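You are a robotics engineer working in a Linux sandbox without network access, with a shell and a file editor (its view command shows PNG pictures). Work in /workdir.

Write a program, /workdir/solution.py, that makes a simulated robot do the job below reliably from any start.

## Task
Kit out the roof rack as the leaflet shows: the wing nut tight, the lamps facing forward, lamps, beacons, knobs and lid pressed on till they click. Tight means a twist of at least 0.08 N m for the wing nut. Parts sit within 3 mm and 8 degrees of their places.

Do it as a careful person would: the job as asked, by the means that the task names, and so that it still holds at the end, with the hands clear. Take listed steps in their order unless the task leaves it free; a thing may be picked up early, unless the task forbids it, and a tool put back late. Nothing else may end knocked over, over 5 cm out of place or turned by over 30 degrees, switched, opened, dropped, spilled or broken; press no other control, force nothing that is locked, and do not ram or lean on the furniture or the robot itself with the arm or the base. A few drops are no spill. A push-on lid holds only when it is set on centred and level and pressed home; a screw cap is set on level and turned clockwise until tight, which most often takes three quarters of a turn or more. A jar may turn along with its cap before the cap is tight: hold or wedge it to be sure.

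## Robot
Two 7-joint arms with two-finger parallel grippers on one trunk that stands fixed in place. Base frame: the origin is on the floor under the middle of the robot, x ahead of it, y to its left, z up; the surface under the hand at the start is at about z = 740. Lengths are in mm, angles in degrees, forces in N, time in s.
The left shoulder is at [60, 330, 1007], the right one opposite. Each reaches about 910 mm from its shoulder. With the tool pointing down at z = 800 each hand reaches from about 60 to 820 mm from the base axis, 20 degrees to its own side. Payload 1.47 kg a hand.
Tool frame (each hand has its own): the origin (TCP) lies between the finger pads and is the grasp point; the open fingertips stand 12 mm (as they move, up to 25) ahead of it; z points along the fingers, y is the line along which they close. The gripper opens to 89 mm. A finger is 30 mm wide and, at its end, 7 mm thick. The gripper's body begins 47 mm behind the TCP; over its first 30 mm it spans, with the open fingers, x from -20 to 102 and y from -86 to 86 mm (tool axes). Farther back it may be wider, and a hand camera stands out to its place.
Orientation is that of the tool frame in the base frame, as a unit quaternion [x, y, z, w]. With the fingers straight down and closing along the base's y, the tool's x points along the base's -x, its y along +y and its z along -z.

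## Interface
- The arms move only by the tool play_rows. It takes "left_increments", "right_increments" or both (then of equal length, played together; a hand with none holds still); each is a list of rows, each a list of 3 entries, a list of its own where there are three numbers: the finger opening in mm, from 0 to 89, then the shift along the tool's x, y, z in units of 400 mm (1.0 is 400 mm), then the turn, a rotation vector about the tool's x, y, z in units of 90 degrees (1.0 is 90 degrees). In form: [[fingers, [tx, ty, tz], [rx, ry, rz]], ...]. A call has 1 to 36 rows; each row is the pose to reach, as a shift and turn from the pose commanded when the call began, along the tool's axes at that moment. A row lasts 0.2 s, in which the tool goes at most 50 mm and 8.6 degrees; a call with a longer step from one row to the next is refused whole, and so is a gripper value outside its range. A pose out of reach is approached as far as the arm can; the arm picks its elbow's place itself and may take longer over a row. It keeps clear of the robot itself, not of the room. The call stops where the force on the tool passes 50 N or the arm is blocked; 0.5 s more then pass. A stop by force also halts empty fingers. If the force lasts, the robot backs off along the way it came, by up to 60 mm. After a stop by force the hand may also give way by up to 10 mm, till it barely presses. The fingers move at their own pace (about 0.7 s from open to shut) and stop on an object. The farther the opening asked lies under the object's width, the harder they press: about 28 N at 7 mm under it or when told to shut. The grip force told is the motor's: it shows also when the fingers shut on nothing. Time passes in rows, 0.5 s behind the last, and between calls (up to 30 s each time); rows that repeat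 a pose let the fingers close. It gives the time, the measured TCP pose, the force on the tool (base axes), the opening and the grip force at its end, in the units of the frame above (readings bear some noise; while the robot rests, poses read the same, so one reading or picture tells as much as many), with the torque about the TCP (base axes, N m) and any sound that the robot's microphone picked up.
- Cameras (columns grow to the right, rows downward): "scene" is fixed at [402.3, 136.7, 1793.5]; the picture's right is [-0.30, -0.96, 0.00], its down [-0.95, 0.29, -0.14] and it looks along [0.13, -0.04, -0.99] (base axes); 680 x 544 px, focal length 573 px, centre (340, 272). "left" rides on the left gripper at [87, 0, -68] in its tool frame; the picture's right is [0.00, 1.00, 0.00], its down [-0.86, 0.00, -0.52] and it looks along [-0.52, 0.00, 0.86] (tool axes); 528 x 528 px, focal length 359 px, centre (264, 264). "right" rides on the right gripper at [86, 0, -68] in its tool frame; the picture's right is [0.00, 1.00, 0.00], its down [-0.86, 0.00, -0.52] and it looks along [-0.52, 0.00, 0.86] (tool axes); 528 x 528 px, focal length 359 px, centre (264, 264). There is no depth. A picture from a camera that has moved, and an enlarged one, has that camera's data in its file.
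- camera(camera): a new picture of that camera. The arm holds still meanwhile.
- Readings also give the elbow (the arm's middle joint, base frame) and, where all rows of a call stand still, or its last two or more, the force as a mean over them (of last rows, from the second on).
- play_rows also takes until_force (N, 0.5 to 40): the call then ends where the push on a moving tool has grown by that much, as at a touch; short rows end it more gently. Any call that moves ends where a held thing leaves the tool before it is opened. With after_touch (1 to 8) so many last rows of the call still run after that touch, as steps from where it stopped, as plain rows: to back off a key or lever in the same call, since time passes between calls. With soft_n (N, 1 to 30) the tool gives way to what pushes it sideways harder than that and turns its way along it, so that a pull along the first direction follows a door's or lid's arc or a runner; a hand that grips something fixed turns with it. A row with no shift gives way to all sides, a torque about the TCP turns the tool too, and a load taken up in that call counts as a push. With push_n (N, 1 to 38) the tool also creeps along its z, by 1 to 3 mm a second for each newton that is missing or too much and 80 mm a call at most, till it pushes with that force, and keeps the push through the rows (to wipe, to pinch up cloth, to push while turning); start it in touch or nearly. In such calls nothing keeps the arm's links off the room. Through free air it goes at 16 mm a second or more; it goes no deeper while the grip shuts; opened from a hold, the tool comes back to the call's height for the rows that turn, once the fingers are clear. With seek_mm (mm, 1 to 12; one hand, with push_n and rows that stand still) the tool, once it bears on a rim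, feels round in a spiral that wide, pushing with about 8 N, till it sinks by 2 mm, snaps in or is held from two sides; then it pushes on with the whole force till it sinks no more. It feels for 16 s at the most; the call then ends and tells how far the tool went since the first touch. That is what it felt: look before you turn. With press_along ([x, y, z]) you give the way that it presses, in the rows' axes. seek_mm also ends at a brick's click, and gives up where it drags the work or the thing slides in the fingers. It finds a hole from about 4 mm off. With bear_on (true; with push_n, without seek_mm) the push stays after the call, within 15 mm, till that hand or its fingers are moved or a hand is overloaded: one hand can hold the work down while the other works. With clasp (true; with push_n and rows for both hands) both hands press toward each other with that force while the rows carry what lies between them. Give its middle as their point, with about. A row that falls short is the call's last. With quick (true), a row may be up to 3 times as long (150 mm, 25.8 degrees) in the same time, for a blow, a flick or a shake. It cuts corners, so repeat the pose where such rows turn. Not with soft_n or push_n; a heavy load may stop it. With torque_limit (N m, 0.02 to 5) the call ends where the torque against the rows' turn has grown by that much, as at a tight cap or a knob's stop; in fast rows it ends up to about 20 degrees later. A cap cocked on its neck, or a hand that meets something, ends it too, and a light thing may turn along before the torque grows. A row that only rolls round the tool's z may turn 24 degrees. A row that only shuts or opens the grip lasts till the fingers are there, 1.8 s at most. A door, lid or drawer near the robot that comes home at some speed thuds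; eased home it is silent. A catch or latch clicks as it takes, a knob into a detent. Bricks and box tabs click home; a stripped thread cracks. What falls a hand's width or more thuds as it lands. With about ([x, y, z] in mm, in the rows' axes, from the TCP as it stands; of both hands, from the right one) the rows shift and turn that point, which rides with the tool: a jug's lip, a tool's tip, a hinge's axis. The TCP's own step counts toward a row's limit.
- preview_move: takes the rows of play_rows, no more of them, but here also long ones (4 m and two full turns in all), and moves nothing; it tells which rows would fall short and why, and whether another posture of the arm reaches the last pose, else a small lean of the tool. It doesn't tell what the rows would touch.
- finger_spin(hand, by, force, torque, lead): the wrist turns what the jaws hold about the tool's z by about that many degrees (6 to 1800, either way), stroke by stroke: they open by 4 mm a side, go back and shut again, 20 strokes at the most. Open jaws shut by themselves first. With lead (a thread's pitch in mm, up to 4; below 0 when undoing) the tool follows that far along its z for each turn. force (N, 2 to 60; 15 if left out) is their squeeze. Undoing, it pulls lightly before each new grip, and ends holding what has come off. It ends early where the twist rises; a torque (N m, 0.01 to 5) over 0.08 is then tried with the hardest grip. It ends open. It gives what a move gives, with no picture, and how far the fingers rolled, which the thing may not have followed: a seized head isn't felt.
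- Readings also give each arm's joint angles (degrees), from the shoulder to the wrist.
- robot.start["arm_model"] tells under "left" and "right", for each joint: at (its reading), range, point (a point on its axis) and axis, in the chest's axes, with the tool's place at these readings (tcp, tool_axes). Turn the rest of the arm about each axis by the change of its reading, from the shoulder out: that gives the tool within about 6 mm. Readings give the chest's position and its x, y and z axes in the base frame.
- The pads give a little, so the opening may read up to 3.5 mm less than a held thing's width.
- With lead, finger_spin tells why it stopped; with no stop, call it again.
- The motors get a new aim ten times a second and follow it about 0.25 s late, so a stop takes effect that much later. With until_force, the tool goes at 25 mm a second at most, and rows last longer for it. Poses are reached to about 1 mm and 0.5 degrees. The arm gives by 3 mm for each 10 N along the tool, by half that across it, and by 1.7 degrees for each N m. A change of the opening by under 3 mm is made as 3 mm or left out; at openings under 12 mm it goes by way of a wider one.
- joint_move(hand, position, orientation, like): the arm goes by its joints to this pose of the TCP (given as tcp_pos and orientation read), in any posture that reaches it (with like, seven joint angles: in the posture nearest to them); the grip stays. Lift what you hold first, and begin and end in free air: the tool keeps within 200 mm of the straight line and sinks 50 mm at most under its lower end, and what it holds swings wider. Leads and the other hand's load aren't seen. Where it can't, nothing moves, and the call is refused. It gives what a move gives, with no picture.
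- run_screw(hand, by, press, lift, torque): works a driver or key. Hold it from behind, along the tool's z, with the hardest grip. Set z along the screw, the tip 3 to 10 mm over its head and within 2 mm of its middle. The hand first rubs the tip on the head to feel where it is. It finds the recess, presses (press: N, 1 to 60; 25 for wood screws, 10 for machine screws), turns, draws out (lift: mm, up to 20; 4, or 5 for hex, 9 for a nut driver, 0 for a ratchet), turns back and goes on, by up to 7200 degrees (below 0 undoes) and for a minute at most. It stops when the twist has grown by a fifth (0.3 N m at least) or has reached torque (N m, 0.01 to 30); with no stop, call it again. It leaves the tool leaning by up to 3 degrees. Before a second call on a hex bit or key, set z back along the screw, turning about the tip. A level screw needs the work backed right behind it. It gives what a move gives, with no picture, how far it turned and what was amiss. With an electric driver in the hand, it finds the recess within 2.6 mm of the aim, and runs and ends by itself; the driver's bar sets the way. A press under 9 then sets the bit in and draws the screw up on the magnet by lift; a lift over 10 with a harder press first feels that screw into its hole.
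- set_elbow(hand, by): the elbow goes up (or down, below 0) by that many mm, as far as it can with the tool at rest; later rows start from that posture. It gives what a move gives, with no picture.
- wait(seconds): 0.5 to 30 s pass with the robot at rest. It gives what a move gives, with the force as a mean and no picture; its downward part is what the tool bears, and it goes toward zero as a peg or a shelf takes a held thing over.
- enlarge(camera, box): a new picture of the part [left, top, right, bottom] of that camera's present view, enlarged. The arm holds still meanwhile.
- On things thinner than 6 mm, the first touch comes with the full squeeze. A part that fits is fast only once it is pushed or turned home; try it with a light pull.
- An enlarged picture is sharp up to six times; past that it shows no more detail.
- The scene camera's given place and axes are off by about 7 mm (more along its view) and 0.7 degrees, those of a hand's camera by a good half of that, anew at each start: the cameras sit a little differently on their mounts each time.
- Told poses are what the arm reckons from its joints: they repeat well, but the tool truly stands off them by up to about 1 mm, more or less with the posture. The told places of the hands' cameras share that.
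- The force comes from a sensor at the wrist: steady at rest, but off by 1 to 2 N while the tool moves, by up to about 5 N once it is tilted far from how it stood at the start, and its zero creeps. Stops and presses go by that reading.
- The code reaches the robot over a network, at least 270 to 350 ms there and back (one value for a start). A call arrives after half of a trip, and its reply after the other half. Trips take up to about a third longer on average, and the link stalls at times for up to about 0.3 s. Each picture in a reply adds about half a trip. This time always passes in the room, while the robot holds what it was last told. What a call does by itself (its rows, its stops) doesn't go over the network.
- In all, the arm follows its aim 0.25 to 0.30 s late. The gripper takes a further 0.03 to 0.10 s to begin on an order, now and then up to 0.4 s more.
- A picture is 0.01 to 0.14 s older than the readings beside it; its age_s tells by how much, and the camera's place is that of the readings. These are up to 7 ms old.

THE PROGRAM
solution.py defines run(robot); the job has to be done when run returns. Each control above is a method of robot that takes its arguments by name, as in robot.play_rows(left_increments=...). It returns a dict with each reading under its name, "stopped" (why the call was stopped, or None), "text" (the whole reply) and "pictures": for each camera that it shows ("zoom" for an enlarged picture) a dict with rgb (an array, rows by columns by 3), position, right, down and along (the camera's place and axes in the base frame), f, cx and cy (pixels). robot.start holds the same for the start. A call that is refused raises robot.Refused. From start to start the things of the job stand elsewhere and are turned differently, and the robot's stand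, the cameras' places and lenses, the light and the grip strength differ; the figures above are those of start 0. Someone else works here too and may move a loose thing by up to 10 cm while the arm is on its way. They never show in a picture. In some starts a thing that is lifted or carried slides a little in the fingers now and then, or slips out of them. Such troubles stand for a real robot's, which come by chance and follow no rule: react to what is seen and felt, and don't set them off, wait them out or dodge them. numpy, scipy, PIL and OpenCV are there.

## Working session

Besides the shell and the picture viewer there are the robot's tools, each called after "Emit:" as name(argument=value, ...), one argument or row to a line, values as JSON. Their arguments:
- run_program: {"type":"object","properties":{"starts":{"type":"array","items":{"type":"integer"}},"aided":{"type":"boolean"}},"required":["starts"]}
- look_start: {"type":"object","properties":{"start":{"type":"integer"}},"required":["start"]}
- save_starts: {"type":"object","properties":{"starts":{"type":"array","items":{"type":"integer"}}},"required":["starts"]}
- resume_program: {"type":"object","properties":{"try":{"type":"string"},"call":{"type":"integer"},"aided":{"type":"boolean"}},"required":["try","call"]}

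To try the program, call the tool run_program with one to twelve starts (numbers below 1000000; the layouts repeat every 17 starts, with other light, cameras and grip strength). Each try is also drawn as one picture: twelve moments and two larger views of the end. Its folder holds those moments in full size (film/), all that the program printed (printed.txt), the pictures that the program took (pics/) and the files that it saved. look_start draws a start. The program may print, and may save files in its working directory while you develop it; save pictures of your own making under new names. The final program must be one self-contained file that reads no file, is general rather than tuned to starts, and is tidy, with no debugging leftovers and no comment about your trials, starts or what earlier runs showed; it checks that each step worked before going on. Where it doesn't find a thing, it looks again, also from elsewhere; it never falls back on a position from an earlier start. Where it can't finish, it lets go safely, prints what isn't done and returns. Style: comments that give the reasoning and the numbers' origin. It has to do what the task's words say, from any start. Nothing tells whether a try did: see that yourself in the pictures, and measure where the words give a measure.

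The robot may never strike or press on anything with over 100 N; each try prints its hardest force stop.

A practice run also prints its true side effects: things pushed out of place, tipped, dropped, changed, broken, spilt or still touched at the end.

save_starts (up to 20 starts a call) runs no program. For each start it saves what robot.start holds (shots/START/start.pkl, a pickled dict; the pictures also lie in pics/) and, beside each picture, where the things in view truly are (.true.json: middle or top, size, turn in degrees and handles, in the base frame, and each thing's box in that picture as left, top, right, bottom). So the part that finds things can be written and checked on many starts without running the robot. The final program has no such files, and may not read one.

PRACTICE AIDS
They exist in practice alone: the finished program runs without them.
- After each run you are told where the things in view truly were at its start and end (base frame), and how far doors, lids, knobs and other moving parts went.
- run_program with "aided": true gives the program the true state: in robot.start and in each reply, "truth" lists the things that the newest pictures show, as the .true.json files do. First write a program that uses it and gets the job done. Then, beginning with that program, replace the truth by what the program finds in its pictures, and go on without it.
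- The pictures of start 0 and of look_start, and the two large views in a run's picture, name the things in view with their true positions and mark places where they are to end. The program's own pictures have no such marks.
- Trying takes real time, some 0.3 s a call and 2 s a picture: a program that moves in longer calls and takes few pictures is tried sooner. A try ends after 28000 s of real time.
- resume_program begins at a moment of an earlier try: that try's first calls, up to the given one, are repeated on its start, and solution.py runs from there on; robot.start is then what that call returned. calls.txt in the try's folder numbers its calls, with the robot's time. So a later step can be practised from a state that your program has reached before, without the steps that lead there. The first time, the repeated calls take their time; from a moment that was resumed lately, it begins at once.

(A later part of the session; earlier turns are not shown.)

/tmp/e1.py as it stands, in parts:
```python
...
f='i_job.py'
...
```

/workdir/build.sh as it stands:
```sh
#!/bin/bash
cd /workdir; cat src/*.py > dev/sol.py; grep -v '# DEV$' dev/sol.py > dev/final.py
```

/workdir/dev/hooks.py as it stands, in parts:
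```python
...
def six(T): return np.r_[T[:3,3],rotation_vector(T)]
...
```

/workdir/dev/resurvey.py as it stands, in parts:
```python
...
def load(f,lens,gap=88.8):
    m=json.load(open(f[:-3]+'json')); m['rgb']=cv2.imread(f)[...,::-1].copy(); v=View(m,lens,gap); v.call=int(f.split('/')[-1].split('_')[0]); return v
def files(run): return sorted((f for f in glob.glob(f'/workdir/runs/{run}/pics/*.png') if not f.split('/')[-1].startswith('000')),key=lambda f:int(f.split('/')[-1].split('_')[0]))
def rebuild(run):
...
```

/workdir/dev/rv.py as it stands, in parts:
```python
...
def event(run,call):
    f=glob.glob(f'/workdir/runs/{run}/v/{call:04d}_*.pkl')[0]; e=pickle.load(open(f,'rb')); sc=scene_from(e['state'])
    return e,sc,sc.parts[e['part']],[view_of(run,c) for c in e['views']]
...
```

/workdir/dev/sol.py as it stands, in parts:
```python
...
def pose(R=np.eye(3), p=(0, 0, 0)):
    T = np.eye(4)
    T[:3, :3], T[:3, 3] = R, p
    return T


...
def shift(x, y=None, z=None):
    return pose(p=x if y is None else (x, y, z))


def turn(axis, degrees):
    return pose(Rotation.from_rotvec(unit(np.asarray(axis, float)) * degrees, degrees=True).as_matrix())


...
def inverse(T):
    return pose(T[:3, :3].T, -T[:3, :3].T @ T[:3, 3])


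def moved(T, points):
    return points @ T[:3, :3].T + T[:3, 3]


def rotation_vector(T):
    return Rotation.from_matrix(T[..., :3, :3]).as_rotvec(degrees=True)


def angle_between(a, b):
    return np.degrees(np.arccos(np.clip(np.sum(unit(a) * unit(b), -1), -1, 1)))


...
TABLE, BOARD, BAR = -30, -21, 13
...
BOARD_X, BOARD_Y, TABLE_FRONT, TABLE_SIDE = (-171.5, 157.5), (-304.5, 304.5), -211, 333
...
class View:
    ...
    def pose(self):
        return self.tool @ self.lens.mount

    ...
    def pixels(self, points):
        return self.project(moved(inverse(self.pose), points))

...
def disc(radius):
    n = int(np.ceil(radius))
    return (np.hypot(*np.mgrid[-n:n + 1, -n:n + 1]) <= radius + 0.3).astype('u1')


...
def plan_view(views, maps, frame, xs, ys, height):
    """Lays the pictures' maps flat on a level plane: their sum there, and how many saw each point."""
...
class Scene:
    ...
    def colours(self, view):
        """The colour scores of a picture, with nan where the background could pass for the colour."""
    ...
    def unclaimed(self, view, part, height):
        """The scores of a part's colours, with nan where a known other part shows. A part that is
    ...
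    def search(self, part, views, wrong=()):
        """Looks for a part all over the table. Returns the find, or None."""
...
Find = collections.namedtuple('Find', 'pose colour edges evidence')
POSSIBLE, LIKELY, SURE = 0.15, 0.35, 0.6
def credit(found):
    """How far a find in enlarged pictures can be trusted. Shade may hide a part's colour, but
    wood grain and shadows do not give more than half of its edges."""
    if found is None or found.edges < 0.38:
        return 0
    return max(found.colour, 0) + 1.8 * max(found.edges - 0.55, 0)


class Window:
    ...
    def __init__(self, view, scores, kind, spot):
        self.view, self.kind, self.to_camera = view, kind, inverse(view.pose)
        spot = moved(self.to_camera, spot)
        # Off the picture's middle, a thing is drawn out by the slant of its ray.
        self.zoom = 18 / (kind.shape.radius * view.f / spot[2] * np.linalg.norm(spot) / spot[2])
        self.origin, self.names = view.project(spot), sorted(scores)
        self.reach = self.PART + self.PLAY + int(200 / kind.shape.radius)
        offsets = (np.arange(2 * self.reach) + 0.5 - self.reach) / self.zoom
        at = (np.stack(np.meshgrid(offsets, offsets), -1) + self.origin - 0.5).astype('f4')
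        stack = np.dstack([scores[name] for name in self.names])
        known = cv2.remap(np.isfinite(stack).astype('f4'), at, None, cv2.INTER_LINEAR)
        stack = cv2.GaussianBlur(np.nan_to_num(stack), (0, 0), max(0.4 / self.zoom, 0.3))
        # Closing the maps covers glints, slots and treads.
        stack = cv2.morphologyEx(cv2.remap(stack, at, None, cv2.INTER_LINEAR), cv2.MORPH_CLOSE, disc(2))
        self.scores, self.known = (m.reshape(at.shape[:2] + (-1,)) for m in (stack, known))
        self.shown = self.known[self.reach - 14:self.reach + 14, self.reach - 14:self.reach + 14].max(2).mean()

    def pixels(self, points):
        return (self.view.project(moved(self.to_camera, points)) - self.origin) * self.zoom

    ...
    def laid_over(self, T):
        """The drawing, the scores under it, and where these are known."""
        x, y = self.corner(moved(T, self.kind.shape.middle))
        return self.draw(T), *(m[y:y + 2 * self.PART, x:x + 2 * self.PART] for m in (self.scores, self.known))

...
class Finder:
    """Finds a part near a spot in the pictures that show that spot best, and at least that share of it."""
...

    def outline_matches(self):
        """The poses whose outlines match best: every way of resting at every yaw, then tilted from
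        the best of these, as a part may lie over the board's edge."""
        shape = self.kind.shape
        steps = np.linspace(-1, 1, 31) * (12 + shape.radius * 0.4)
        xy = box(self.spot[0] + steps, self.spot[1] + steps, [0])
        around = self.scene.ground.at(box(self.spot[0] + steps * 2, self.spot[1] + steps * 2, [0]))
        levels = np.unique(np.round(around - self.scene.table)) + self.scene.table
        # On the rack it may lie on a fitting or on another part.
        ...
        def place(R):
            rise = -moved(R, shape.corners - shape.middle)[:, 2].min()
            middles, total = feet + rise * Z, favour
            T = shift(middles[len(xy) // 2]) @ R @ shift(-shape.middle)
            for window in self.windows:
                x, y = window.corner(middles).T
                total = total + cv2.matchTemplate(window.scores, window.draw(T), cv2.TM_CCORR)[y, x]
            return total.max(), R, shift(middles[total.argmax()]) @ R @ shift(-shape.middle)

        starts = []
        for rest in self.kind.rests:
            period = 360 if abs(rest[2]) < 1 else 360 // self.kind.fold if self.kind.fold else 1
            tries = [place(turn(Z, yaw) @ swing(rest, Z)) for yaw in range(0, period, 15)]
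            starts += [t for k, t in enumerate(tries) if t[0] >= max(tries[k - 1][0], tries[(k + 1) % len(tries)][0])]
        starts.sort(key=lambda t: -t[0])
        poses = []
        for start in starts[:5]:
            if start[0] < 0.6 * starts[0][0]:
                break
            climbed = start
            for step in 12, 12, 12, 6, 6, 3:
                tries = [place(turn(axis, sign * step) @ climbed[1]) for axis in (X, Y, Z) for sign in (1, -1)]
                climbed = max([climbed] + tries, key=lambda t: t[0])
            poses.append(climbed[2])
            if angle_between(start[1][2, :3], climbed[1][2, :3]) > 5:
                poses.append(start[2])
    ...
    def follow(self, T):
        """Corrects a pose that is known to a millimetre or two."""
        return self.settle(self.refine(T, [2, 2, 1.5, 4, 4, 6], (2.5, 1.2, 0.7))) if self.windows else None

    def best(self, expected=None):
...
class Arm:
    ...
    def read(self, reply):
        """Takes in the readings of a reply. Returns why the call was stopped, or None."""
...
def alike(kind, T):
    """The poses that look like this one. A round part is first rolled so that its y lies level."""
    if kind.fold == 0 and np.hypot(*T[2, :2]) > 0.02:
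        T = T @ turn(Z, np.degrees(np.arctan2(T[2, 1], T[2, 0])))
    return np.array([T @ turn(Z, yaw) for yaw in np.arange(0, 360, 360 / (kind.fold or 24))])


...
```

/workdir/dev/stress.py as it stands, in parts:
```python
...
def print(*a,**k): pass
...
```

```bash
cd /workdir; export OMP_NUM_THREADS=1 OPENBLAS_NUM_THREADS=1; cat > dev/t.py <<'E'
__name__='x'; exec(open('/workdir/dev/resurvey.py').read())
sc,views,lens=rebuild('041_start156')
for p in sc.parts[:9]: sc.search(p,views)
part=sc.parts[9]; kind=part.kind; self=sc
xs, ys = np.arange(TABLE_FRONT - 10, 330, 2.), np.arange(-440, 440, 2.)
heights = [TABLE + 8, BOARD + 8, BOARD + 20, 10, 24, 38]
low, high = ([self.unclaimed(view, part, self.station[2, 3] + height)[kind.colours[0]].clip(0) for view in views] for height in (heights[0], heights[-1]))
plans = [plan_view(views, high if height > 0 else low, self.station, xs, ys, height) for height in heights]
heat = np.array([cv2.GaussianBlur(total / (count + 0.5), (0, 0), min(kind.shape.radius, kind.holds[0].width) / 4) for total, count in plans])
for h in heat:
    i,j=np.unravel_index(h.argmax(),h.shape); print(h.max(),moved(sc.station,np.array([xs[i],ys[j],0])))
spot=np.array([478,-264,772.]); ims=[]
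for v in views:
    uv=v.pixels(spot)
    if (uv>30).all() and (uv<498).all():
        u,w=uv.astype(int); crop=lambda m:cv2.resize(np.ascontiguousarray(m[w-30:w+30,u-30:u+30]),(300,300),interpolation=cv2.INTER_NEAREST)
        s=sc.unclaimed(v,part,770)['red']; g=np.where(np.isnan(s)[...,None],[255,0,0],(np.nan_to_num(s)[...,None]+1)*127*np.ones(3)).astype('u1')
        ims.append(np.vstack([crop(v.rgb[...,::-1]),crop(g)])); print(v.call,v.smooth[w,u])
cv2.imwrite('view/a.png',np.hstack(ims))
for z in (760,772,780):
    F=Finder(sc,part,views,np.array([478,-264,z])); print([(w.view.call,w.shown) for w in F.windows]); print(len(F.outline_matches())); f=F.best(); print(f and (six(f.pose),f[1:]))
E
python dev/t.py
```

```text
0.22885877931983162 [ 479.01 -272.3   768.87]
0.23542011092026746 [ 476.99 -262.3   768.87]
0.2074087092891051 [ 479.01 -270.3   768.87]
0.2878286523598789 [ 478.99 -264.3   768.87]
0.11852826929713813 [ 480.99 -262.29  768.87]
0.07931350260732867 [ 472.95 -246.31  768.87]
21 [94.52 16.67  7.24]
36 [115.66  99.26  88.46]
39 [103.05  12.6    8.2 ]
41 [12.97  9.97  8.17]
44 [105.86  12.31   8.28]
46 [71.74 12.4   5.91]
[(39, np.float32(1.0)), (44, np.float32(1.0)), (36, np.float32(1.0))]
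0
None
[(39, np.float32(1.0)), (44, np.float32(1.0)), (36, np.float32(1.0))]
0
None
[(39, np.float32(1.0)), (44, np.float32(1.0)), (36, np.float32(1.0))]
0
None
```

View /workdir/view/a.png

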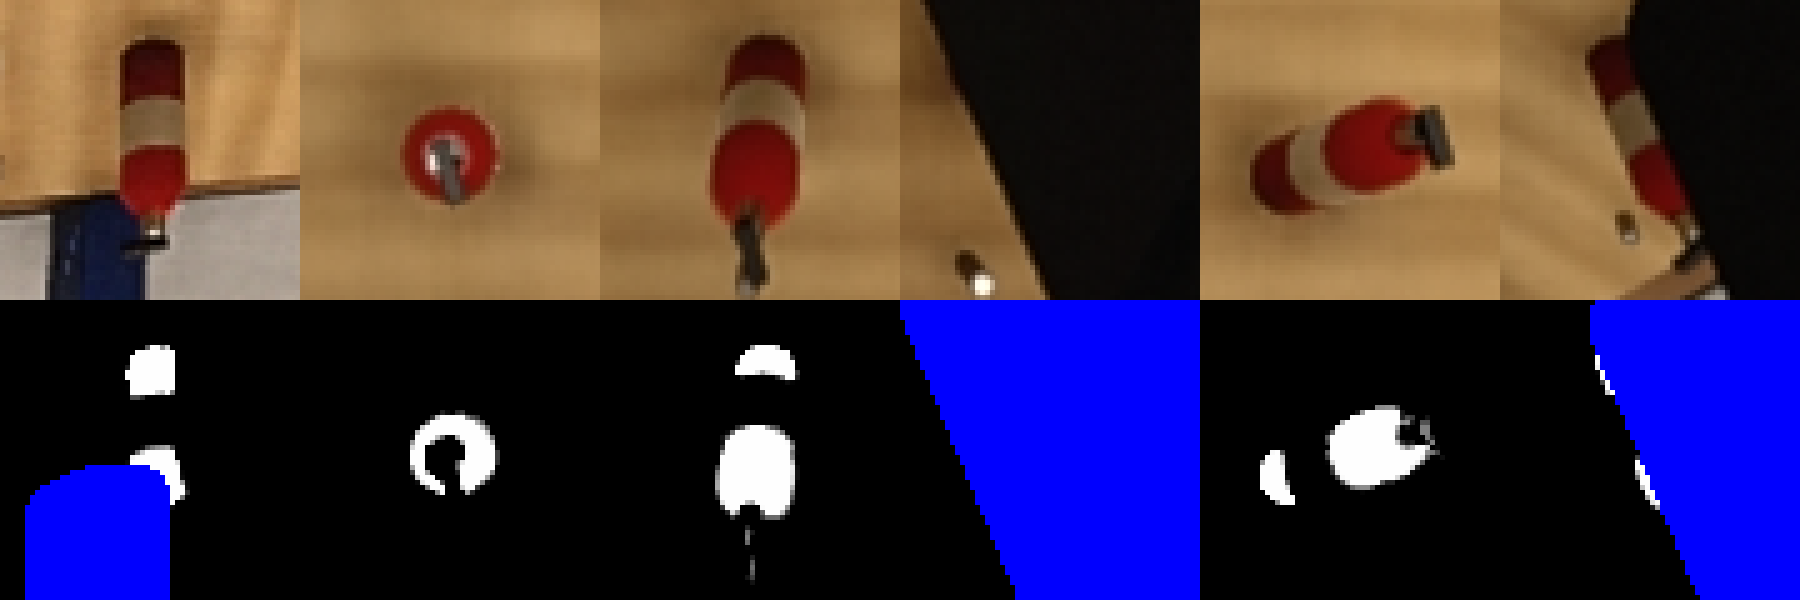

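```bash
cd /workdir; export OMP_NUM_THREADS=1 OPENBLAS_NUM_THREADS=1; cat > dev/t.py <<'E'
__name__='x'; exec(open('/workdir/dev/resurvey.py').read())
sc,views,lens=rebuild('041_start156')
for p in sc.parts[:9]: sc.search(p,views)
part=sc.parts[9]; kind=part.kind
F=Finder(sc,part,views,np.array([478,-264,772.]))
T=shift(478,-264,sc.station[2,3]+BOARD)@turn(Z,-164)
f=F.follow(T); print(six(f.pose),f[1:]); T=f.pose
ims=[]
for w in F.windows:
    d,s,k=w.laid_over(T); print(w.names,(d*s).sum((0,1)),d.sum((0,1)),w.zoom)
    up=lambda m:cv2.resize(m.astype('u1'),(384,384),interpolation=cv2.INTER_NEAREST)
    ims.append(np.vstack([up(d*255),up((s+1)*127)]))
cv2.imwrite('view/a.png',np.hstack(ims))
E
python dev/t.py
```

```text
[ 477.74 -264.49  748.09   -0.      0.   -165.91] (np.float64(0.6038361742196838), np.float64(0.6954346920496295), np.float64(453.1947516003778))
['black', 'pale', 'red'] [-13.09  -1.9    8.06] [ 30.  54. 153.] 0.5407389419800229
['black', 'pale', 'red'] [-5.45 -2.87 -4.89] [ 33.  53. 147.] 0.5549129192818965
['black', 'pale', 'red'] [11.55  0.01 -3.83] [ 31.   6. 104.] 0.6047772005015797
```

View /workdir/view/a.png

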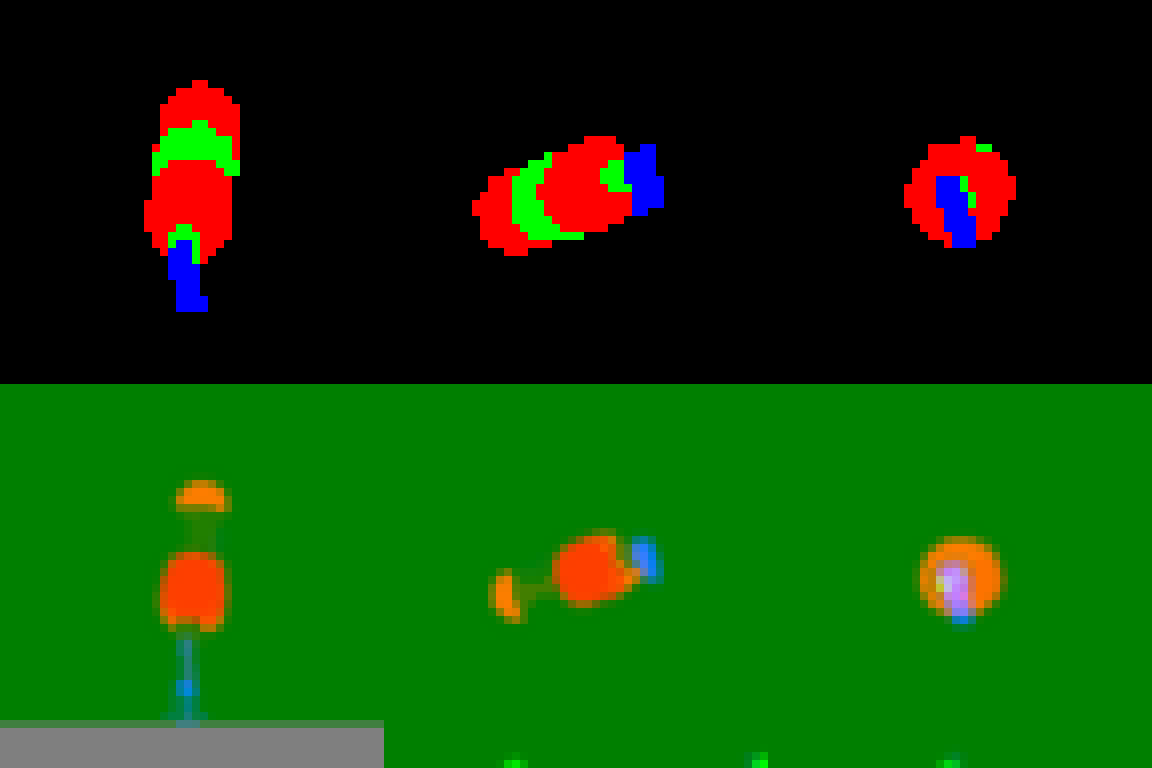

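```bash
cd /workdir; for f in verify case det rv t5 t6 t7 t8 summ; do echo "--- $f"; head -30 dev/$f.py | cut -c1-220; done; for d in runs/*; do echo -n "$(basename $d):$(ls $d/v 2>/dev/null | grep -c look) "; done; nproc; df -h /workdir | tail -1
```

```text
--- verify
from rv import *
NAMES={'wheel':'spare wheel','knob':'ladder knob','cooler':'model cooler','lid':'cooler lid','extinguisher':'model fire extinguisher','gas bottle':'model gas bottle','lamp':'spot lamp'}
for run in sorted(r.split('/')[-1] for a in sys.argv[1:] for r in glob.glob(f'/workdir/runs/{a}*')):
    cs=calls(run); T=[]
    for c in cs[-24:]: T+=pickle.load(open(f'/workdir/runs/{run}/v/{c:04d}.pkl','rb'))['truth']
    T=T[::-1]; bs=[t for t in T if t['name']=='beacon'][:2]; d=np.subtract(*sorted([b['centre'] for b in bs],key=lambda c:-c[1])); yaw=round(np.degrees(np.arctan2(-d[0],d[1])),1)
    last=[]
    for c in cs[::-1][:24]:
        tt=pickle.load(open(f'/workdir/runs/{run}/v/{c:04d}.pkl','rb'))['truth']
        last+=[t for t in tt if sum(u['name']==t['name'] for u in last)<{'spot lamp':4,'model jerry can':3,'beacon':2,'ladder knob':2,'sand ladder':2}.get(t['name'],1) and not any(u['name']==t['name'] and np.linalg.norm(
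    T=last
    wh=[t for t in T if t['name']=='spare wheel'][-1]
    rack=shift(*wh['centre'][:2],wh['centre'][2]-15)@turn(Z,yaw)@shift(-58,-27,0); out=[]; worst=0
    for k,s in enumerate(STEPS):
        n=NAMES.get(s.kind.name,'model jerry can' if s.kind in CANS else s.kind.name); g=moved(rack@place_of(s),s.kind.shape.middle)
        c=[t for t in T if t['name']==n]
        if not c: out.append(f'{k} unseen'); continue
        t=min(c,key=lambda t:np.linalg.norm(t['centre']-g)); d=t['centre']-g
        want=yaw+s.yaw+(-90 if s.kind in(LAMP,LADDER) else 0); per=360/s.kind.fold if s.kind.fold else None
        dy=(t['yaw']-want+per/2)%per-per/2 if per else 0
        if np.abs(d).max()>1.9 or abs(dy)>2.5 or t['tilt']>2: out.append(f"{k} {s.kind.name} {d.round(1)} yaw {dy:.0f} tilt {t['tilt']}")
    print(run,'rack yaw',yaw,out)
--- case
from plan import *
def case(a):
    s,k=map(int,a.split('_')); sc,arms=setup(s); P,i=pickle.load(open(f'/tmp/case{a}.pkl','rb'))
    for q,(T,pl) in zip(sc.parts,P): q.pose,q.place=T,pl
    return sc,arms,k,sc.parts[i]
def picture(sc,p,tag,R=90):
    rel=sc.relief(); c=rel.cells(p.middle); h=rel.heights[c[0]-R:c[0]+R,c[1]-R:c[1]+R][::-1,::-1]
    im=cv2.applyColorMap((np.sqrt(((h-sc.table)/80).clip(0,1))*255).astype('u1'),cv2.COLORMAP_TURBO); im=cv2.resize(im,(360,360),interpolation=cv2.INTER_NEAREST)
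    cv2.putText(im,tag,(4,16),0,.55,(255,255,255),2); return im
if __name__=='__main__':
    ims=[]
    for a in sys.argv[1:]:
        sc,arms,k,p=case(a); pl=Planner(sc,arms,p,[]); starts=alike(p.kind,p.pose); ims.append(picture(sc,p,a+' '+p.kind.name))
        t=pl.table(starts,PICK_PLAY); keep=[x.chain.strain for x in arms]
        for x in arms: x.chain.strain=lambda T,r:np.zeros(len(T))
        t0=pl.table(starts,PICK_PLAY)
        cnt=lambda t:{float(w):int(np.isfinite(t[:,:,pl.widths==w]).any(3).any(1).sum()) for w in set(pl.widths)}
        tools=starts[:,None]@pl.grips[:,0]; ok=np.isfinite(t0).any((0,3)); 
        print(a,p.kind.name,p.middle.round(),'up',p.pose[2,:3],'free',cnt(t0[:1]),'reach',cnt(t),'leans',np.percentile(angle_between(tools[ok][:,:3,2],-Z),[0,100]).round() if ok.any() else '')
    sheet(ims,4)
--- det
from data import *
NAMES={'wheel':'spare wheel','cooler':'model cooler','lid':'cooler lid','sand ladder':'sand ladder','gas bottle':'model gas bottle','extinguisher':'model fire extinguisher','beacon':'beacon','wing nut':'wing nut','lamp':
def scene_of(s):
    V,T,o=views(s)
    for h in('left','right'):
        vs=[v for v in V if v.h==h]; c=[]
        for v in vs:
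            P=moved(v.rack,box(np.arange(5,105,5),np.arange(-30,70,5),[0])); uv=v.pixels(P); ok=(uv>2).all(1)&(uv<526).all(1)&~v.behind_jaws(moved(inverse(v.pose),P))
            c.append(v.smooth[uv[ok,1].astype(int),uv[ok,0].astype(int)])
        vs[0].lens.grey=np.median(np.vstack(c),0)
    rack=o@shift(0,0.5,-0.4)
    return V,T,o,Scene(rack,find_leaflet(V,rack))
if __name__=='__main__':
  for s in map(int,sys.argv[1:]):
    t0=time.time(); V,T,o,sc=scene_of(s)
    r=find_rack(V,740); print(s,'rack',six(inverse(o)@r),'leaflet',moved(inverse(o),sc.leaflet[0])[[0,4]].mean(0))
    out=[]
    for p in sc.parts:
        LOG.clear(); ok=sc.search(p,V); cs=','.join('%.2f'%f.colour for n,f in LOG)
        if not ok: out.append(f'{p.kind.name} MISSING {cs}'); continue
        c=[x for x in T if x['name']==NAMES.get(p.kind.name,'model jerry can')]
        x=min(c,key=lambda x:np.linalg.norm(p.middle-x['centre'])) if c else None
        q=max(f.colour for n,f in LOG)
        d=np.linalg.norm(p.middle-x['centre']) if x else 999
        tilt=angle_between(p.pose[:3,2],Z)
        bad=(d>5 or abs(tilt-x['tilt'])>15) if x else True
        if d>20 and p.kind in(LAMP,): bad=False
        if bad or q<.5 or (len(LOG)>1 and p.kind not in (LAMP,KNOB,BEACON)): out.append(f"{p.kind.name} d{d:.1f} tilt {tilt:.0f}/{x['tilt'] if x else ''} q{cs}")
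    print('  ',round(time.time()-t0),'s',' | '.join(out),flush=True)
    pickle.dump([p.pose for p in sc.parts],open(f'/tmp/det{s}.pkl','wb'))
--- rv
import sys,glob,pickle
exec(open('/workdir/dev/sol.py').read()); exec(open('/workdir/dev/hooks.py').read())
def note(*a): print(*a)
def view_of(run,call,cp=None):
    d=pickle.load(open(f'/workdir/runs/{run}/v/{call:04d}.pkl','rb')); lens=Lens(); lens.mount,lens.grey,lens.offset=d['mount'],d['grey'],d.get('offset',np.zeros(3))
    if cp: a=cp['arms'][d['side']=='right']; lens.mount,lens.grey=a['mount'],a['grey']; lens.offset=a.get('offset',np.zeros(3))
    v=View(dict(d['meta'],rgb=cv2.imdecode(d['png'],1)),lens,d['gap']); v.call=call; v.side=d['side']; v.truth=d['truth']; v.d=d; return v
def calls(run): return sorted(int(f[-8:-4]) for f in glob.glob(f'/workdir/runs/{run}/v/????.pkl'))
def load_cp(run,name):
    st=pickle.load(open(f'/workdir/runs/{run}/cp_{name}.pkl','rb')); st['start']=st.get('start') or pickle.load(open(f'/workdir/runs/{run}/cp_start.pkl','rb')); return st
def trace(*a): pass
def event(run,call):
    f=glob.glob(f'/workdir/runs/{run}/v/{call:04d}_*.pkl')[0]; e=pickle.load(open(f,'rb')); sc=scene_from(e['state'])
    return e,sc,sc.parts[e['part']],[view_of(run,c) for c in e['views']]
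def sheet(ims,cols,out='/workdir/view/a.png'):
    ims=list(ims)
    while len(ims)%cols: ims.append(np.zeros_like(ims[0]))
    cv2.imwrite(out,np.vstack([np.hstack(ims[i:i+cols]) for i in range(0,len(ims),cols)]))
PAL=dict(red=(0,0,255),orange=(0,128,255),yellow=(0,255,255),green=(0,255,0),teal=(200,200,0),blue=(255,0,0),black=(255,0,255),white=(255,255,255))
def classmap(sc,v):
    S=sc.colours(v); im=(v.rgb.mean(2,keepdims=True)*.5+np.zeros(3))
    for n,c in PAL.items():
        a=np.nan_to_num(S[n]).clip(0)[...,None]; im=im*(1-a)+a*np.array(c)
    im[np.isnan(S['black'])]*=[1,.6,.3]
    return im.astype('u1')

def refit(run,call):
    """repeats a logged fit with the present code; returns tag, found, overlay pictures"""
    e,sc,part,V=event(run,call); tag=e['tag']
    if tag=='look':
--- t5
from stress import *
from builtins import print
job=one(13,0,3); sc=job.scene; p=[q for q in sc.parts if q.kind is LADDER and q.step is None][0]; goal=sc.rack@place_of(STEPS[3])
pl=Planner(sc,job.arms,p); m,_=pl.plan(goal); land(sc,p,m.end)
pl=Planner(sc,job.arms,p); starts,goals=alike(p.kind,p.pose),alike(p.kind,goal)
tk=pl.table(starts,PICK_PLAY); mo=pl.mounting(goals); tot=tk.min(1)+pl.prices+mo.min(1); print(np.isfinite(tk).sum((1,2,3)),np.isfinite(mo).sum((1,2,3)),np.isfinite(tot).sum((1,2)),tot.min())
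for a,g,j,k in np.argwhere(np.isfinite(mo))[:12]: print(a,g,j,k,six(goals[g]@pl.grips[j,k]),mo[a,g,j,k],pl.prices[j,k],tk[a,:,j,k])
print(pl.onward(pl.resting(Z,pl.spots()),mo))
print([(q.kind.name,moved(inverse(sc.rack),q.middle).round().tolist()) for q in sc.others(p) if np.linalg.norm(q.middle-goal[:3,3])<130])
--- t6
from stress import *
redo(11,0,7,pickle.load(open('/workdir/runs/036_start130/cp_486.pkl','rb'))['scene'])
redo(13,0,3,pickle.load(open('/workdir/runs/036_start132/cp_280.pkl','rb'))['scene'])
redo(13,0,3); redo(11,0,7); redo(11,0,1); redo(13,0,5)
--- t7
from stress import *
from builtins import print
import why2
L,seed,k=map(int,sys.argv[1].split(','))
job=one(L,seed,k); sc=job.scene; ims=[]
for p in [q for q in sc.parts if q.kind is STEPS[k].kind and q.step is None]:
    print(p.middle,moved(inverse(sc.rack),p.middle),p.pose[:3,2]); pl=Planner(sc,job.arms,p,True); room=pl.room
    im=cv2.resize(why2.picture(sc,room,p.middle,100),None,fx=2.5,fy=2.5); g=lambda q:(int(250-2.5*(q[1]-p.middle[1])),int(250-2.5*(q[0]-p.middle[0])))
    for q in moved(p.pose,p.kind.shape.corners): cv2.circle(im,g(q),1,(0,0,255),-1)
    ims.append(im); t0=time.time(); ps=pl.pushers(); print(len(ps),time.time()-t0)
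    for yaw in range(0,360,30):
        s=pl.shove(ps,turn(Z,yaw)[:3,0],30); print(yaw,s and (round(s[0],1),s[1].side,six(s[2]).round()),end=' | ')
    print(time.time()-t0)
cv2.imwrite('/workdir/view/a.png',np.hstack(ims))
--- t8
from stress import *
from builtins import print
job=one(3,3,1); sc=job.scene; p=[q for q in sc.parts if q.kind is NUT][0]; ims=[]
import why2
for i in range(4):
    pl=Planner(sc,job.arms,p,True); tk=pl.table(p.pose[None],PICK_PLAY); ends=pl.resting(p.pose[2,:3],pl.spots()); lv=pl.table(ends,PICK_PLAY,np.isfinite(tk).any((0,1)))
    print(p.middle,p.pose[:3,2],'taking',(tk+pl.prices).min(),'total',(tk.min(1)+pl.prices+lv.min(1)).min(),'foot',np.isfinite(pl.footing(ends)).sum(),pl.shift_aside())
    im=cv2.resize(why2.picture(sc,pl.room,p.middle,100),None,fx=2,fy=2); g=lambda q:(int(200-2*(q[1]-p.middle[1])),int(200-2*(q[0]-p.middle[0])))
    for q in moved(p.pose,skin(p.kind.shape.pieces,2)): cv2.circle(im,g(q),1,(0,0,255),-1)
    ims.append(im)
    s=pl.best_shove(); print(s[0]); job.shove(p,*s[1:])
cv2.imwrite('/workdir/view/a.png',np.hstack(ims))
--- summ
import sys,re,glob
for run in sorted(sum([glob.glob('/workdir/runs/'+a+'*') for a in sys.argv[1:]],[])):
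    try: L=open(run+'/log.txt').read().split('\n')
    except FileNotFoundError: continue
    out=[]; cur=None; seen=set()
    for l in L:
        m=re.match(r'#(\d+) t(\d+) \S+ (.*)',l)
        if not m: continue
        c,t,r=int(m[1]),int(m[2]),m[3].strip()
        if r.startswith('=== STEP'): cur=[r.split()[2]+r.split()[-1][:3]+':']; out.append(cur); continue
        if cur is None: cur=['pre:']; out.append(cur)
        nums=[float(x) for x in re.findall(r'-?\d+\.?\d*',r)]
        if r.startswith('move'): cur.append('M' if ' True ' in r else 'm'); cur.append(str(round(float(re.search(r'(left|right) (\S+)',r)[2]))) if float(re.search(r'(left|right) (\S+)',r)[2])>45 else '')
        elif r.startswith('high') and c not in seen: seen.add(c); cur.append(f'({nums[2]:.0f})')
        elif r.startswith('pressed'): cur.append('P' if 'True' in r else f'p#{c}')
        elif r.startswith('mounted') and 'True' in r: cur.append('C')
        elif r.startswith('TROUBLE'): cur.append(f'<#{c} {r[8:48]}>')
        elif r.startswith(('cornered','UNWIND','gone','free','wide')): cur.append(f'<#{c} {r[:14].strip()}>')
        elif r.startswith('rack again'): cur.append(f'<#{c} rack {nums[0]:.1f} {nums[1]:.1f} {nums[5]:.1f}>' if max(abs(nums[0]),abs(nums[1]),2*abs(nums[5]))>1.5 else '')
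        elif r.startswith('twist') and not m[3].startswith(' '): cur.append(f'T{nums[0]}')
        elif r.startswith('look') and 'none' in r: cur.append(f'?{c}')
        elif r.startswith('=== END'): cur.append(f' END{nums[0]:.0f} t{t}')
    print(run.split('/')[-1],' '.join(''.join(o) for o in out))
002_start0:0 003_start0:0 004_start0:0 005_start0:0 005_start17:0 006_start0:0 007_start0:0 007_start17:0 008_start102:0 008_start103:0 008_start104:0 008_start105:0 008_start106:0 008_start107:0 008_start108:0 008_start109:0 008_start110:0 009_start111:0 009_start112:0 009_start113:0 009_start114:0 009_start115:0 009_start116:0 009_start117:0 009_start118:0 010_start0:0 011_start0:0 012_start0:2 012_start1:4 012_start2:1 012_start4:2 013_start0:5 014_start0:3 015_start0:0 016_start0:0 017_start0:8 017_start1:9 017_start2:11 017_start4:12 018_start0:0 019_start0:14 019_start1:16 019_start2:10 019_start3:8 020_start0:0 021_start0:0 022_start11:26 022_start12:27 022_start3:27 022_start4:26 023_start120:47 023_start121:51 023_start124:56 023_start125:54 024_start125:0 025_start125:0 026_start125:0 027_start125:0 028_start119:54 028_start122:57 028_start123:125 028_start126:52 029_start123:0 030_start123:0 031_start123:9 032_start123:0 033_start123:0 034_start123:0 035_start127:53 035_start128:48 035_start129:52 035_start140:58 036_start130:81 036_start131:54 036_start132:71 036_start133:59 037_start134:48 037_start135:50 037_start147:65 037_start149:57 038_start147:0 039_start147:0 040_start147:0 041_start153:0 041_start154:0 041_start155:0 041_start156:0 2
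/dev/vda        252G   12G   70G  15% /
```

```bash
cd /workdir; export OMP_NUM_THREADS=1 OPENBLAS_NUM_THREADS=1; cat > dev/surv_all.py <<'E'
# surveys of all runs with a variant of the matcher
import sys
var=sys.argv[1]
src=open('/workdir/dev/sol.py').read()
if var in 'BC':
    src=src.replace("if start[0] < 0.6 * starts[0][0]:","if start[0] < starts[0][0] - 0.4 * max(starts[0][0], 100):")
if var=='C':
    src=src.replace("cv2.matchTemplate(window.scores,","cv2.matchTemplate(window.fat,")
    src=src.replace("        self.shown = self.known[","        self.fat = (self.scores + cv2.dilate(self.scores, disc(1)).reshape(self.scores.shape)) / 2\n        self.shown = self.known[")
src=src.replace("        starts.sort(key=lambda t: -t[0])\n","        starts.sort(key=lambda t: -t[0]); TOP.append(starts[0][0])\n")
TOP=[]
code=open('/workdir/dev/resurvey.py').read().replace("exec(open('/workdir/dev/sol.py').read())","exec(src)").replace("__name__=='__main__'","0")
exec(code)
out={}
for run in sorted(r.split('/')[-1] for a in ('023','028','035','036','037','041') for r in glob.glob(f'/workdir/runs/{a}*')):
    try: sc,views,lens=rebuild(run)
    except AssertionError: print(run,'skipped'); continue
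    res=[]
    for p in sc.parts:
        TOP.clear(); f=sc.search(p,views); res.append((p.kind.name,f and tuple(f),list(TOP)))
    out[run]=res
    print(run,[(n,f and round(float(f[1]),2),round(float(t[0])) if t else None) for n,f,t in res if not f or f[1]<.6 or t[0]<60],flush=True)
pickle.dump(out,open(f'/tmp/surv{var}.pkl','wb'))
E
(timeout 570 python dev/surv_all.py B > /tmp/sB.txt 2>&1 &) ; timeout 570 python dev/surv_all.py C > /tmp/sC.txt 2>&1; sleep 5; cat /tmp/sB.txt; echo; cat /tmp/sC.txt
```

```text
023_start120 []
023_start121 []
023_start124 []
023_start125 []
028_start119 []
028_start122 [('extinguisher', 0.38, -14), ('beacon', 0.55, 726)]
028_start123 [('beacon', 0.55, -842)]
028_start126 [('beacon', 0.56, 575)]
035_start127 [('extinguisher', 0.54, -47)]
035_start128 []
035_start129 []
035_start140 [('extinguisher', 0.69, 59)]
036_start130 []
036_start131 [('extinguisher', 0.74, 10)]
036_start132 [('blue can', 0.55, 466), ('extinguisher', 0.65, 22)]
036_start133 []
037_start134 [('extinguisher', 0.71, 29)]
037_start135 []
037_start147 []
037_start149 skipped
041_start153 []

023_start120 []
023_start121 []
023_start124 []
023_start125 []
028_start119 []
028_start122 [('extinguisher', 0.37, 83), ('beacon', 0.55, 837)]
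028_start123 [('beacon', 0.55, -708)]
028_start126 [('beacon', 0.55, 662)]
035_start127 [('extinguisher', 0.54, 51)]
035_start128 []
035_start129 []
035_start140 []
036_start130 []
036_start131 []
036_start132 [('blue can', 0.55, 596)]
036_start133 []
037_start134 []
037_start135 []
037_start147 []
037_start149 skipped
041_start153 []
```

```bash
cd /workdir; export OMP_NUM_THREADS=1 OPENBLAS_NUM_THREADS=1; cat > dev/look_all.py <<'E'
import sys
var=sys.argv[1]
src=open('/workdir/dev/sol.py').read()
if var in 'BC':
    src=src.replace("if start[0] < 0.6 * starts[0][0]:","if start[0] < starts[0][0] - 0.4 * max(starts[0][0], 100):")
if var=='C':
    src=src.replace("cv2.matchTemplate(window.scores,","cv2.matchTemplate(window.fat,")
    src=src.replace("        self.shown = self.known[","        self.fat = (self.scores + cv2.dilate(self.scores, disc(1)).reshape(self.scores.shape)) / 2\n        self.shown = self.known[")
src=src.replace("        starts.sort(key=lambda t: -t[0])\n","        starts.sort(key=lambda t: -t[0]); TOP.append(starts[0][0])\n")
TOP=[]
exec(open('/workdir/dev/rv.py').read().replace("exec(open('/workdir/dev/sol.py').read())","exec(src)"))
out={}
for f in sorted(f for a in ('035','036','037') for f in glob.glob(f'/workdir/runs/{a}*/v/*_look.pkl')):
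    run,call=f.split('/')[3],int(f.split('/')[-1][:4])
    e,sc,part,V=event(run,call)
    if not e['found']: continue
    old=Find(*e['found'])
    if credit(old)<LIKELY: continue
    sh=part.kind.shape; TOP.clear()
    g=Finder(sc,part,V,moved(old.pose,sh.middle)+[2,-2,1],least=0).best()
    if g is None: print(run,call,part.kind.name,'NONE',TOP,flush=True); continue
    d=np.linalg.norm(moved(g.pose,sh.middle)-moved(old.pose,sh.middle))
    ang=angle_between(g.pose[:3,2],old.pose[:3,2]) if part.kind.fold==0 else min(np.linalg.norm(rotation_vector(T)) for T in inverse(old.pose)@alike(part.kind,g.pose))
    out[run,call]=(part.kind.name,d,ang,g.evidence-old.evidence,TOP[0])
    if d>1.5 or ang>6 or TOP[0]<40: print(run,call,part.kind.name,f'd{d:.1f} a{ang:.0f} ev{g.evidence-old.evidence:.0f} top{TOP[0]:.0f}',flush=True)
print('n',len(out)); pickle.dump(out,open(f'/tmp/look{var}.pkl','wb'))
E
nohup python dev/look_all.py B > /tmp/lB.txt 2>&1 &
nohup python dev/look_all.py C > /tmp/lC.txt 2>&1 &
sleep 560; cat /tmp/lB.txt; echo; cat /tmp/lC.txt
```

```text
035_start127 171 wing nut d0.0 a0 ev-4 top-3
035_start127 341 sand ladder d2.6 a1 ev119 top516
035_start127 579 lid d1.8 a1 ev-7 top612
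035_start127 940 lamp d43.5 a25 ev-93 top424
035_start127 995 lamp d43.9 a105 ev-139 top395
035_start128 99 wing nut d0.0 a0 ev12 top9
035_start128 666 green can d3.4 a2 ev-27 top720
035_start129 291 sand ladder d1.7 a0 ev-146 top482
035_start129 551 lid d4.5 a177 ev-63 top894
035_start129 709 green can d1.6 a2 ev-4 top624
035_start129 918 lamp d3.5 a41 ev-39 top273
035_start140 106 wing nut d0.0 a0 ev6 top-26
035_start140 605 extinguisher d0.1 a24 ev-25 top211
035_start140 703 red can d3.2 a1 ev-21 top595
035_start140 991 lamp d42.8 a13 ev-80 top496
035_start140 1062 lamp d28.9 a90 ev-94 top492
036_start130 329 sand ladder d2.2 a2 ev-87 top557
036_start130 738 extinguisher d0.1 a174 ev-52 top208
036_start130 890 blue can d2.6 a1 ev-52 top568
036_start131 113 wing nut d0.0 a0 ev-4 top32
036_start131 678 red can d4.4 a1 ev-3 top611
036_start131 707 green can d2.8 a1 ev-8 top695
036_start132 130 wing nut d0.0 a0 ev4 top36
036_start132 714 lid d5.2 a178 ev-51 top646
036_start132 826 red can d3.4 a2 ev1 top705
036_start132 854 green can d3.7 a1 ev-95 top686
036_start132 1214 knob d0.5 a175 ev1 top1351
037_start134 79 wheel d1.6 a0 ev-78 top1407
037_start134 535 cooler d1.6 a0 ev-94 top1165
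037_start134 656 red can d5.3 a1 ev2 top740
037_start135 97 wing nut d0.0 a0 ev-10 top-1
037_start135 281 sand ladder d4.5 a1 ev-242 top511
037_start135 753 blue can d5.4 a1 ev-66 top603
037_start149 175 wing nut d0.0 a0 ev3 top2
037_start149 307 sand ladder d1.6 a0 ev-14 top555
037_start149 384 knob d0.4 a179 ev-1 top1301
037_start149 771 red can d2.2 a0 ev-16 top677
037_start149 800 green can d6.5 a2 ev-120 top627
037_start149 975 lamp d42.3 a105 ev-130 top386
037_start149 1032 lamp d43.5 a23 ev-92 top451

035_start127 341 sand ladder d2.6 a1 ev119 top548
035_start127 579 lid d4.2 a8 ev113 top711
035_start127 940 lamp d43.5 a25 ev-93 top476
035_start127 995 lamp d42.9 a17 ev-114 top433
035_start128 246 sand ladder d1.7 a1 ev-23 top580
035_start128 527 lid d4.8 a175 ev-76 top910
035_start128 594 red can d1.4 a6 ev-96 top657
035_start128 666 green can d3.4 a2 ev-27 top779
035_start128 917 lamp d2.7 a0 ev-109 top493
035_start129 291 sand ladder d1.7 a0 ev-146 top514
035_start129 551 lid d5.9 a7 ev-72 top917
035_start140 524 cooler d0.2 a179 ev-216 top1061
035_start140 622 extinguisher d0.0 a178 ev-50 top254
035_start140 703 red can d3.1 a2 ev-15 top633
035_start140 991 lamp d42.8 a13 ev-80 top548
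035_start140 1062 lamp d28.9 a90 ev-94 top550
036_start130 738 extinguisher d0.1 a174 ev-52 top251
036_start131 519 cooler d1.5 a0 ev-160 top1226
036_start131 678 red can d7.4 a1 ev-14 top646
036_start132 684 knob d0.8 a173 ev-10 top1435
036_start132 714 lid d5.7 a5 ev-95 top684
036_start132 826 red can d6.6 a179 ev-164 top777
037_start134 79 wheel d1.6 a0 ev-78 top1465
037_start134 535 cooler d1.6 a0 ev-94 top1201
037_start134 656 red can d7.7 a127 ev-169 top813
037_start135 724 green can d3.0 a2 ev-28 top736
037_start147 93 wing nut d1.5 a20 ev-153 top352
037_start147 965 lamp d0.5 a6 ev-92 top858
037_start149 384 knob d0.4 a179 ev-0 top1381
037_start149 745 red can d1.7 a120 ev-209 top747
037_start149 771 red can d4.9 a114 ev-182 top745
037_start149 800 green can d2.5 a1 ev-29 top688
037_start149 828 blue can d2.9 a1 ev-31 top566
```

```bash
cd /workdir; pkill -f look_all; export OMP_NUM_THREADS=1 OPENBLAS_NUM_THREADS=1; python - <<'E'
import glob
p=[f for f in glob.glob('src/*.py') if 'def outline_matches' in open(f).read()][0]
s=open(p).read()
old="""            if start[0] < 0.6 * starts[0][0]:
"""
new="""            # Blur thins the patches of a slim part, so even its best score may lie under zero.
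            if start[0] < starts[0][0] - 0.4 * max(starts[0][0], 100):
"""
assert old in s
open(p,'w').write(s.replace(old,new))
E
./build.sh; (python dev/resurvey.py 041_start156 | cut -c1-150 > /tmp/r1.txt; python dev/resurvey.py 041_start155 | cut -c1-150 >> /tmp/r1.txt) & 
cat > dev/t.py <<'E'
__name__='x'; exec(open('/workdir/dev/resurvey.py').read())
sc,views,lens=rebuild('041_start156')
for p in sc.parts: sc.search(p,views)
part=sc.parts[9]
fs=files('041_start156'); n=lambda f:int(f.split('/')[-1].split('_')[0])
for lo,hi in ((66,84),(88,125),(756,771),(774,808)):
    V=[load(f,lens['left' if 'left' in f else 'right']) for f in fs if lo<=n(f)<=hi and 'zoom' not in f]
    f=sc.search(part,V); print(lo,hi,f and (six(f.pose),f[1:]))
E
python dev/t.py; wait; cat /tmp/r1.txt; sed -i 's/s.odd=True; OUT.append(f.\[shove/part.shoves+=1; &/' dev/stress.py; cd dev; timeout 300 python stress.py 3,3,1
```

```text
66 84 (array([ 477.66, -264.56,  748.18,   -0.  ,   -0.  , -167.72]), (np.float64(0.39575928311015285), np.float64(0.6715457333839531), np.float64(340.61611500676304)))
88 125 (array([ 479.17, -267.38,  743.82,   -0.  ,    0.  , -178.63]), (np.float64(0.4690915434152488), np.float64(0.659794870515661), np.float64(368.1714456753349)))
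756 771 (array([ 477.82, -264.65,  748.11,   -0.  ,   -0.  , -169.77]), (np.float64(0.347031346353932), np.float64(0.6851347182409133), np.float64(331.0787220764746)))
774 808 (array([ 478.75, -266.1 ,  746.86,   -0.  ,    0.  ,  -46.65]), (np.float64(0.5540149456202165), np.float64(0.5986260913630813), np.float64(374.3985720627602)))
[563.45 -30.1  768.87   0.     0.     0.13] [array([152.82, 140.5 , 131.75], dtype=float32), array([132.19, 124.63, 115.53], dtype=float32)]
wheel (array([653., 288., 761.]), np.float64(0.98), np.float64(0.74)) 
cooler (array([ 580., -202.,  761.]), np.float64(0.91), np.float64(0.89)) 
lid (array([ 386., -299.,  755.]), np.float64(0.92), np.float64(0.67)) 
sand ladder (array([496., 183., 760.]), np.float64(0.99), np.float64(0.83)) 
sand ladder (array([496., 245., 760.]), np.float64(0.98), np.float64(0.9)) 
red can (array([611., 109., 771.]), np.float64(0.93), np.float64(0.79)) 
green can (array([ 397., -190.,  771.]), np.float64(0.74), np.float64(0.84)) 
blue can (array([ 468., -355.,  765.]), np.float64(0.86), np.float64(0.77)) 
gas bottle (array([ 709., -208.,  771.]), np.float64(0.98), np.float64(0.8)) 
extinguisher (array([ 478., -264.,  771.]), np.float64(0.48), np.float64(0.66)) [([478.0, -264.0, 771.0], np.float64(0.48), np.float64(0.66)), ([478.0
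beacon (array([446., 291., 747.]), np.float64(0.64), np.float64(0.75)) 
beacon (array([582., 167., 756.]), np.float64(0.89), np.float64(0.68)) 
wing nut (array([728., -37., 750.]), np.float64(0.9), np.float64(0.71)) 
lamp (array([370.,  46., 747.]), np.float64(0.99), np.float64(0.81)) 
lamp (array([ 606., -267.,  756.]), np.float64(0.89), np.float64(0.8)) 
lamp (array([ 715., -146.,  756.]), np.float64(0.94), np.float64(0.82)) 
lamp (array([ 553., -259.,  756.]), np.float64(0.91), np.float64(0.83)) 
knob (array([521., 148., 754.]), np.float64(0.84), np.float64(0.64)) 
knob (array([747.,  21., 745.]), np.float64(0.9), np.float64(0.82)) 
[564.14 -29.55 770.1    0.     0.    -0.05] [array([134.08, 133.71, 129.79], dtype=float32), array([143.64, 142.38, 137.14], dtype=float32)]
wheel (array([718., 284., 760.]), np.float64(0.96), np.float64(0.66)) 
cooler (array([ 598., -228.,  762.]), np.float64(0.84), np.float64(0.93)) 
lid (array([ 380., -261.,  753.]), np.float64(0.82), np.float64(0.62)) 
sand ladder (array([497., 184., 761.]), np.float64(0.98), np.float64(0.85)) 
sand ladder (array([497., 246., 760.]), np.float64(0.98), np.float64(0.93)) 
red can (array([ 744., -146.,  763.]), np.float64(0.98), np.float64(0.84)) 
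green can (array([ 463., -296.,  772.]), np.float64(0.87), np.float64(0.82)) 
blue can (array([ 535., -290.,  772.]), np.float64(0.89), np.float64(0.82)) 
gas bottle (array([ 718., -203.,  773.]), np.float64(0.97), np.float64(0.83)) 
extinguisher (array([ 475., -144.,  772.]), np.float64(0.83), np.float64(0.76)) 
beacon (array([695., 158., 757.]), np.float64(0.7), np.float64(0.81)) 
beacon (array([473.,  90., 757.]), np.float64(0.91), np.float64(0.77)) 
wing nut (array([607., 111., 756.]), np.float64(0.94), np.float64(0.74)) 
lamp (array([384., -88., 752.]), np.float64(0.83), np.float64(0.7)) 
lamp (array([ 619., -158.,  757.]), np.float64(0.95), np.float64(0.89)) 
lamp (array([552.,  89., 757.]), np.float64(0.97), np.float64(0.84)) 
lamp (array([ 481., -342.,  752.]), np.float64(0.92), np.float64(0.7)) 
knob (array([721.,  92., 755.]), np.float64(0.91), np.float64(0.83)) 
knob (array([363., 128., 746.]), np.float64(0.95), np.float64(0.83)) 
ok   3 3 1 wing nut [shove r [  0. -66.] lay0] [wing nut r 29 w22 2>2 lay0] [ r 49 w32 1>30 lay0] [ r 27 w32 5>63 up22] [ r 9 w14 0>0 ] 31s
```

```bash
cd /workdir; cat > dev/strip.py <<'E'
import cv2,numpy as np,glob,sys
run,lo,hi=sys.argv[1],int(sys.argv[2]),int(sys.argv[3]); S=int(sys.argv[4]) if len(sys.argv)>4 else 170
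n=lambda f:int(f.split('/')[-1].split('_')[0])
fs=[f for f in sorted(glob.glob(f'/workdir/runs/{run}/pics/*.png'),key=n) if lo<=n(f)<=hi]; ims=[]; C=1900//S
for f in fs:
    im=cv2.resize((255*(cv2.imread(f)/255.)**.7).astype('u1'),(S,S),interpolation=cv2.INTER_AREA); cv2.putText(im,str(n(f)),(4,16),0,.55,(255,255,0),2); ims.append(im)
while len(ims)%C: ims.append(ims[0]*0)
cv2.imwrite('/workdir/view/'+(sys.argv[5] if len(sys.argv)>5 else 'a')+'.png',np.vstack([np.hstack(ims[i:i+C]) for i in range(0,len(ims),C)]))
E
python dev/strip.py 041_start154 300 470 158
```

```text
(no output)
```

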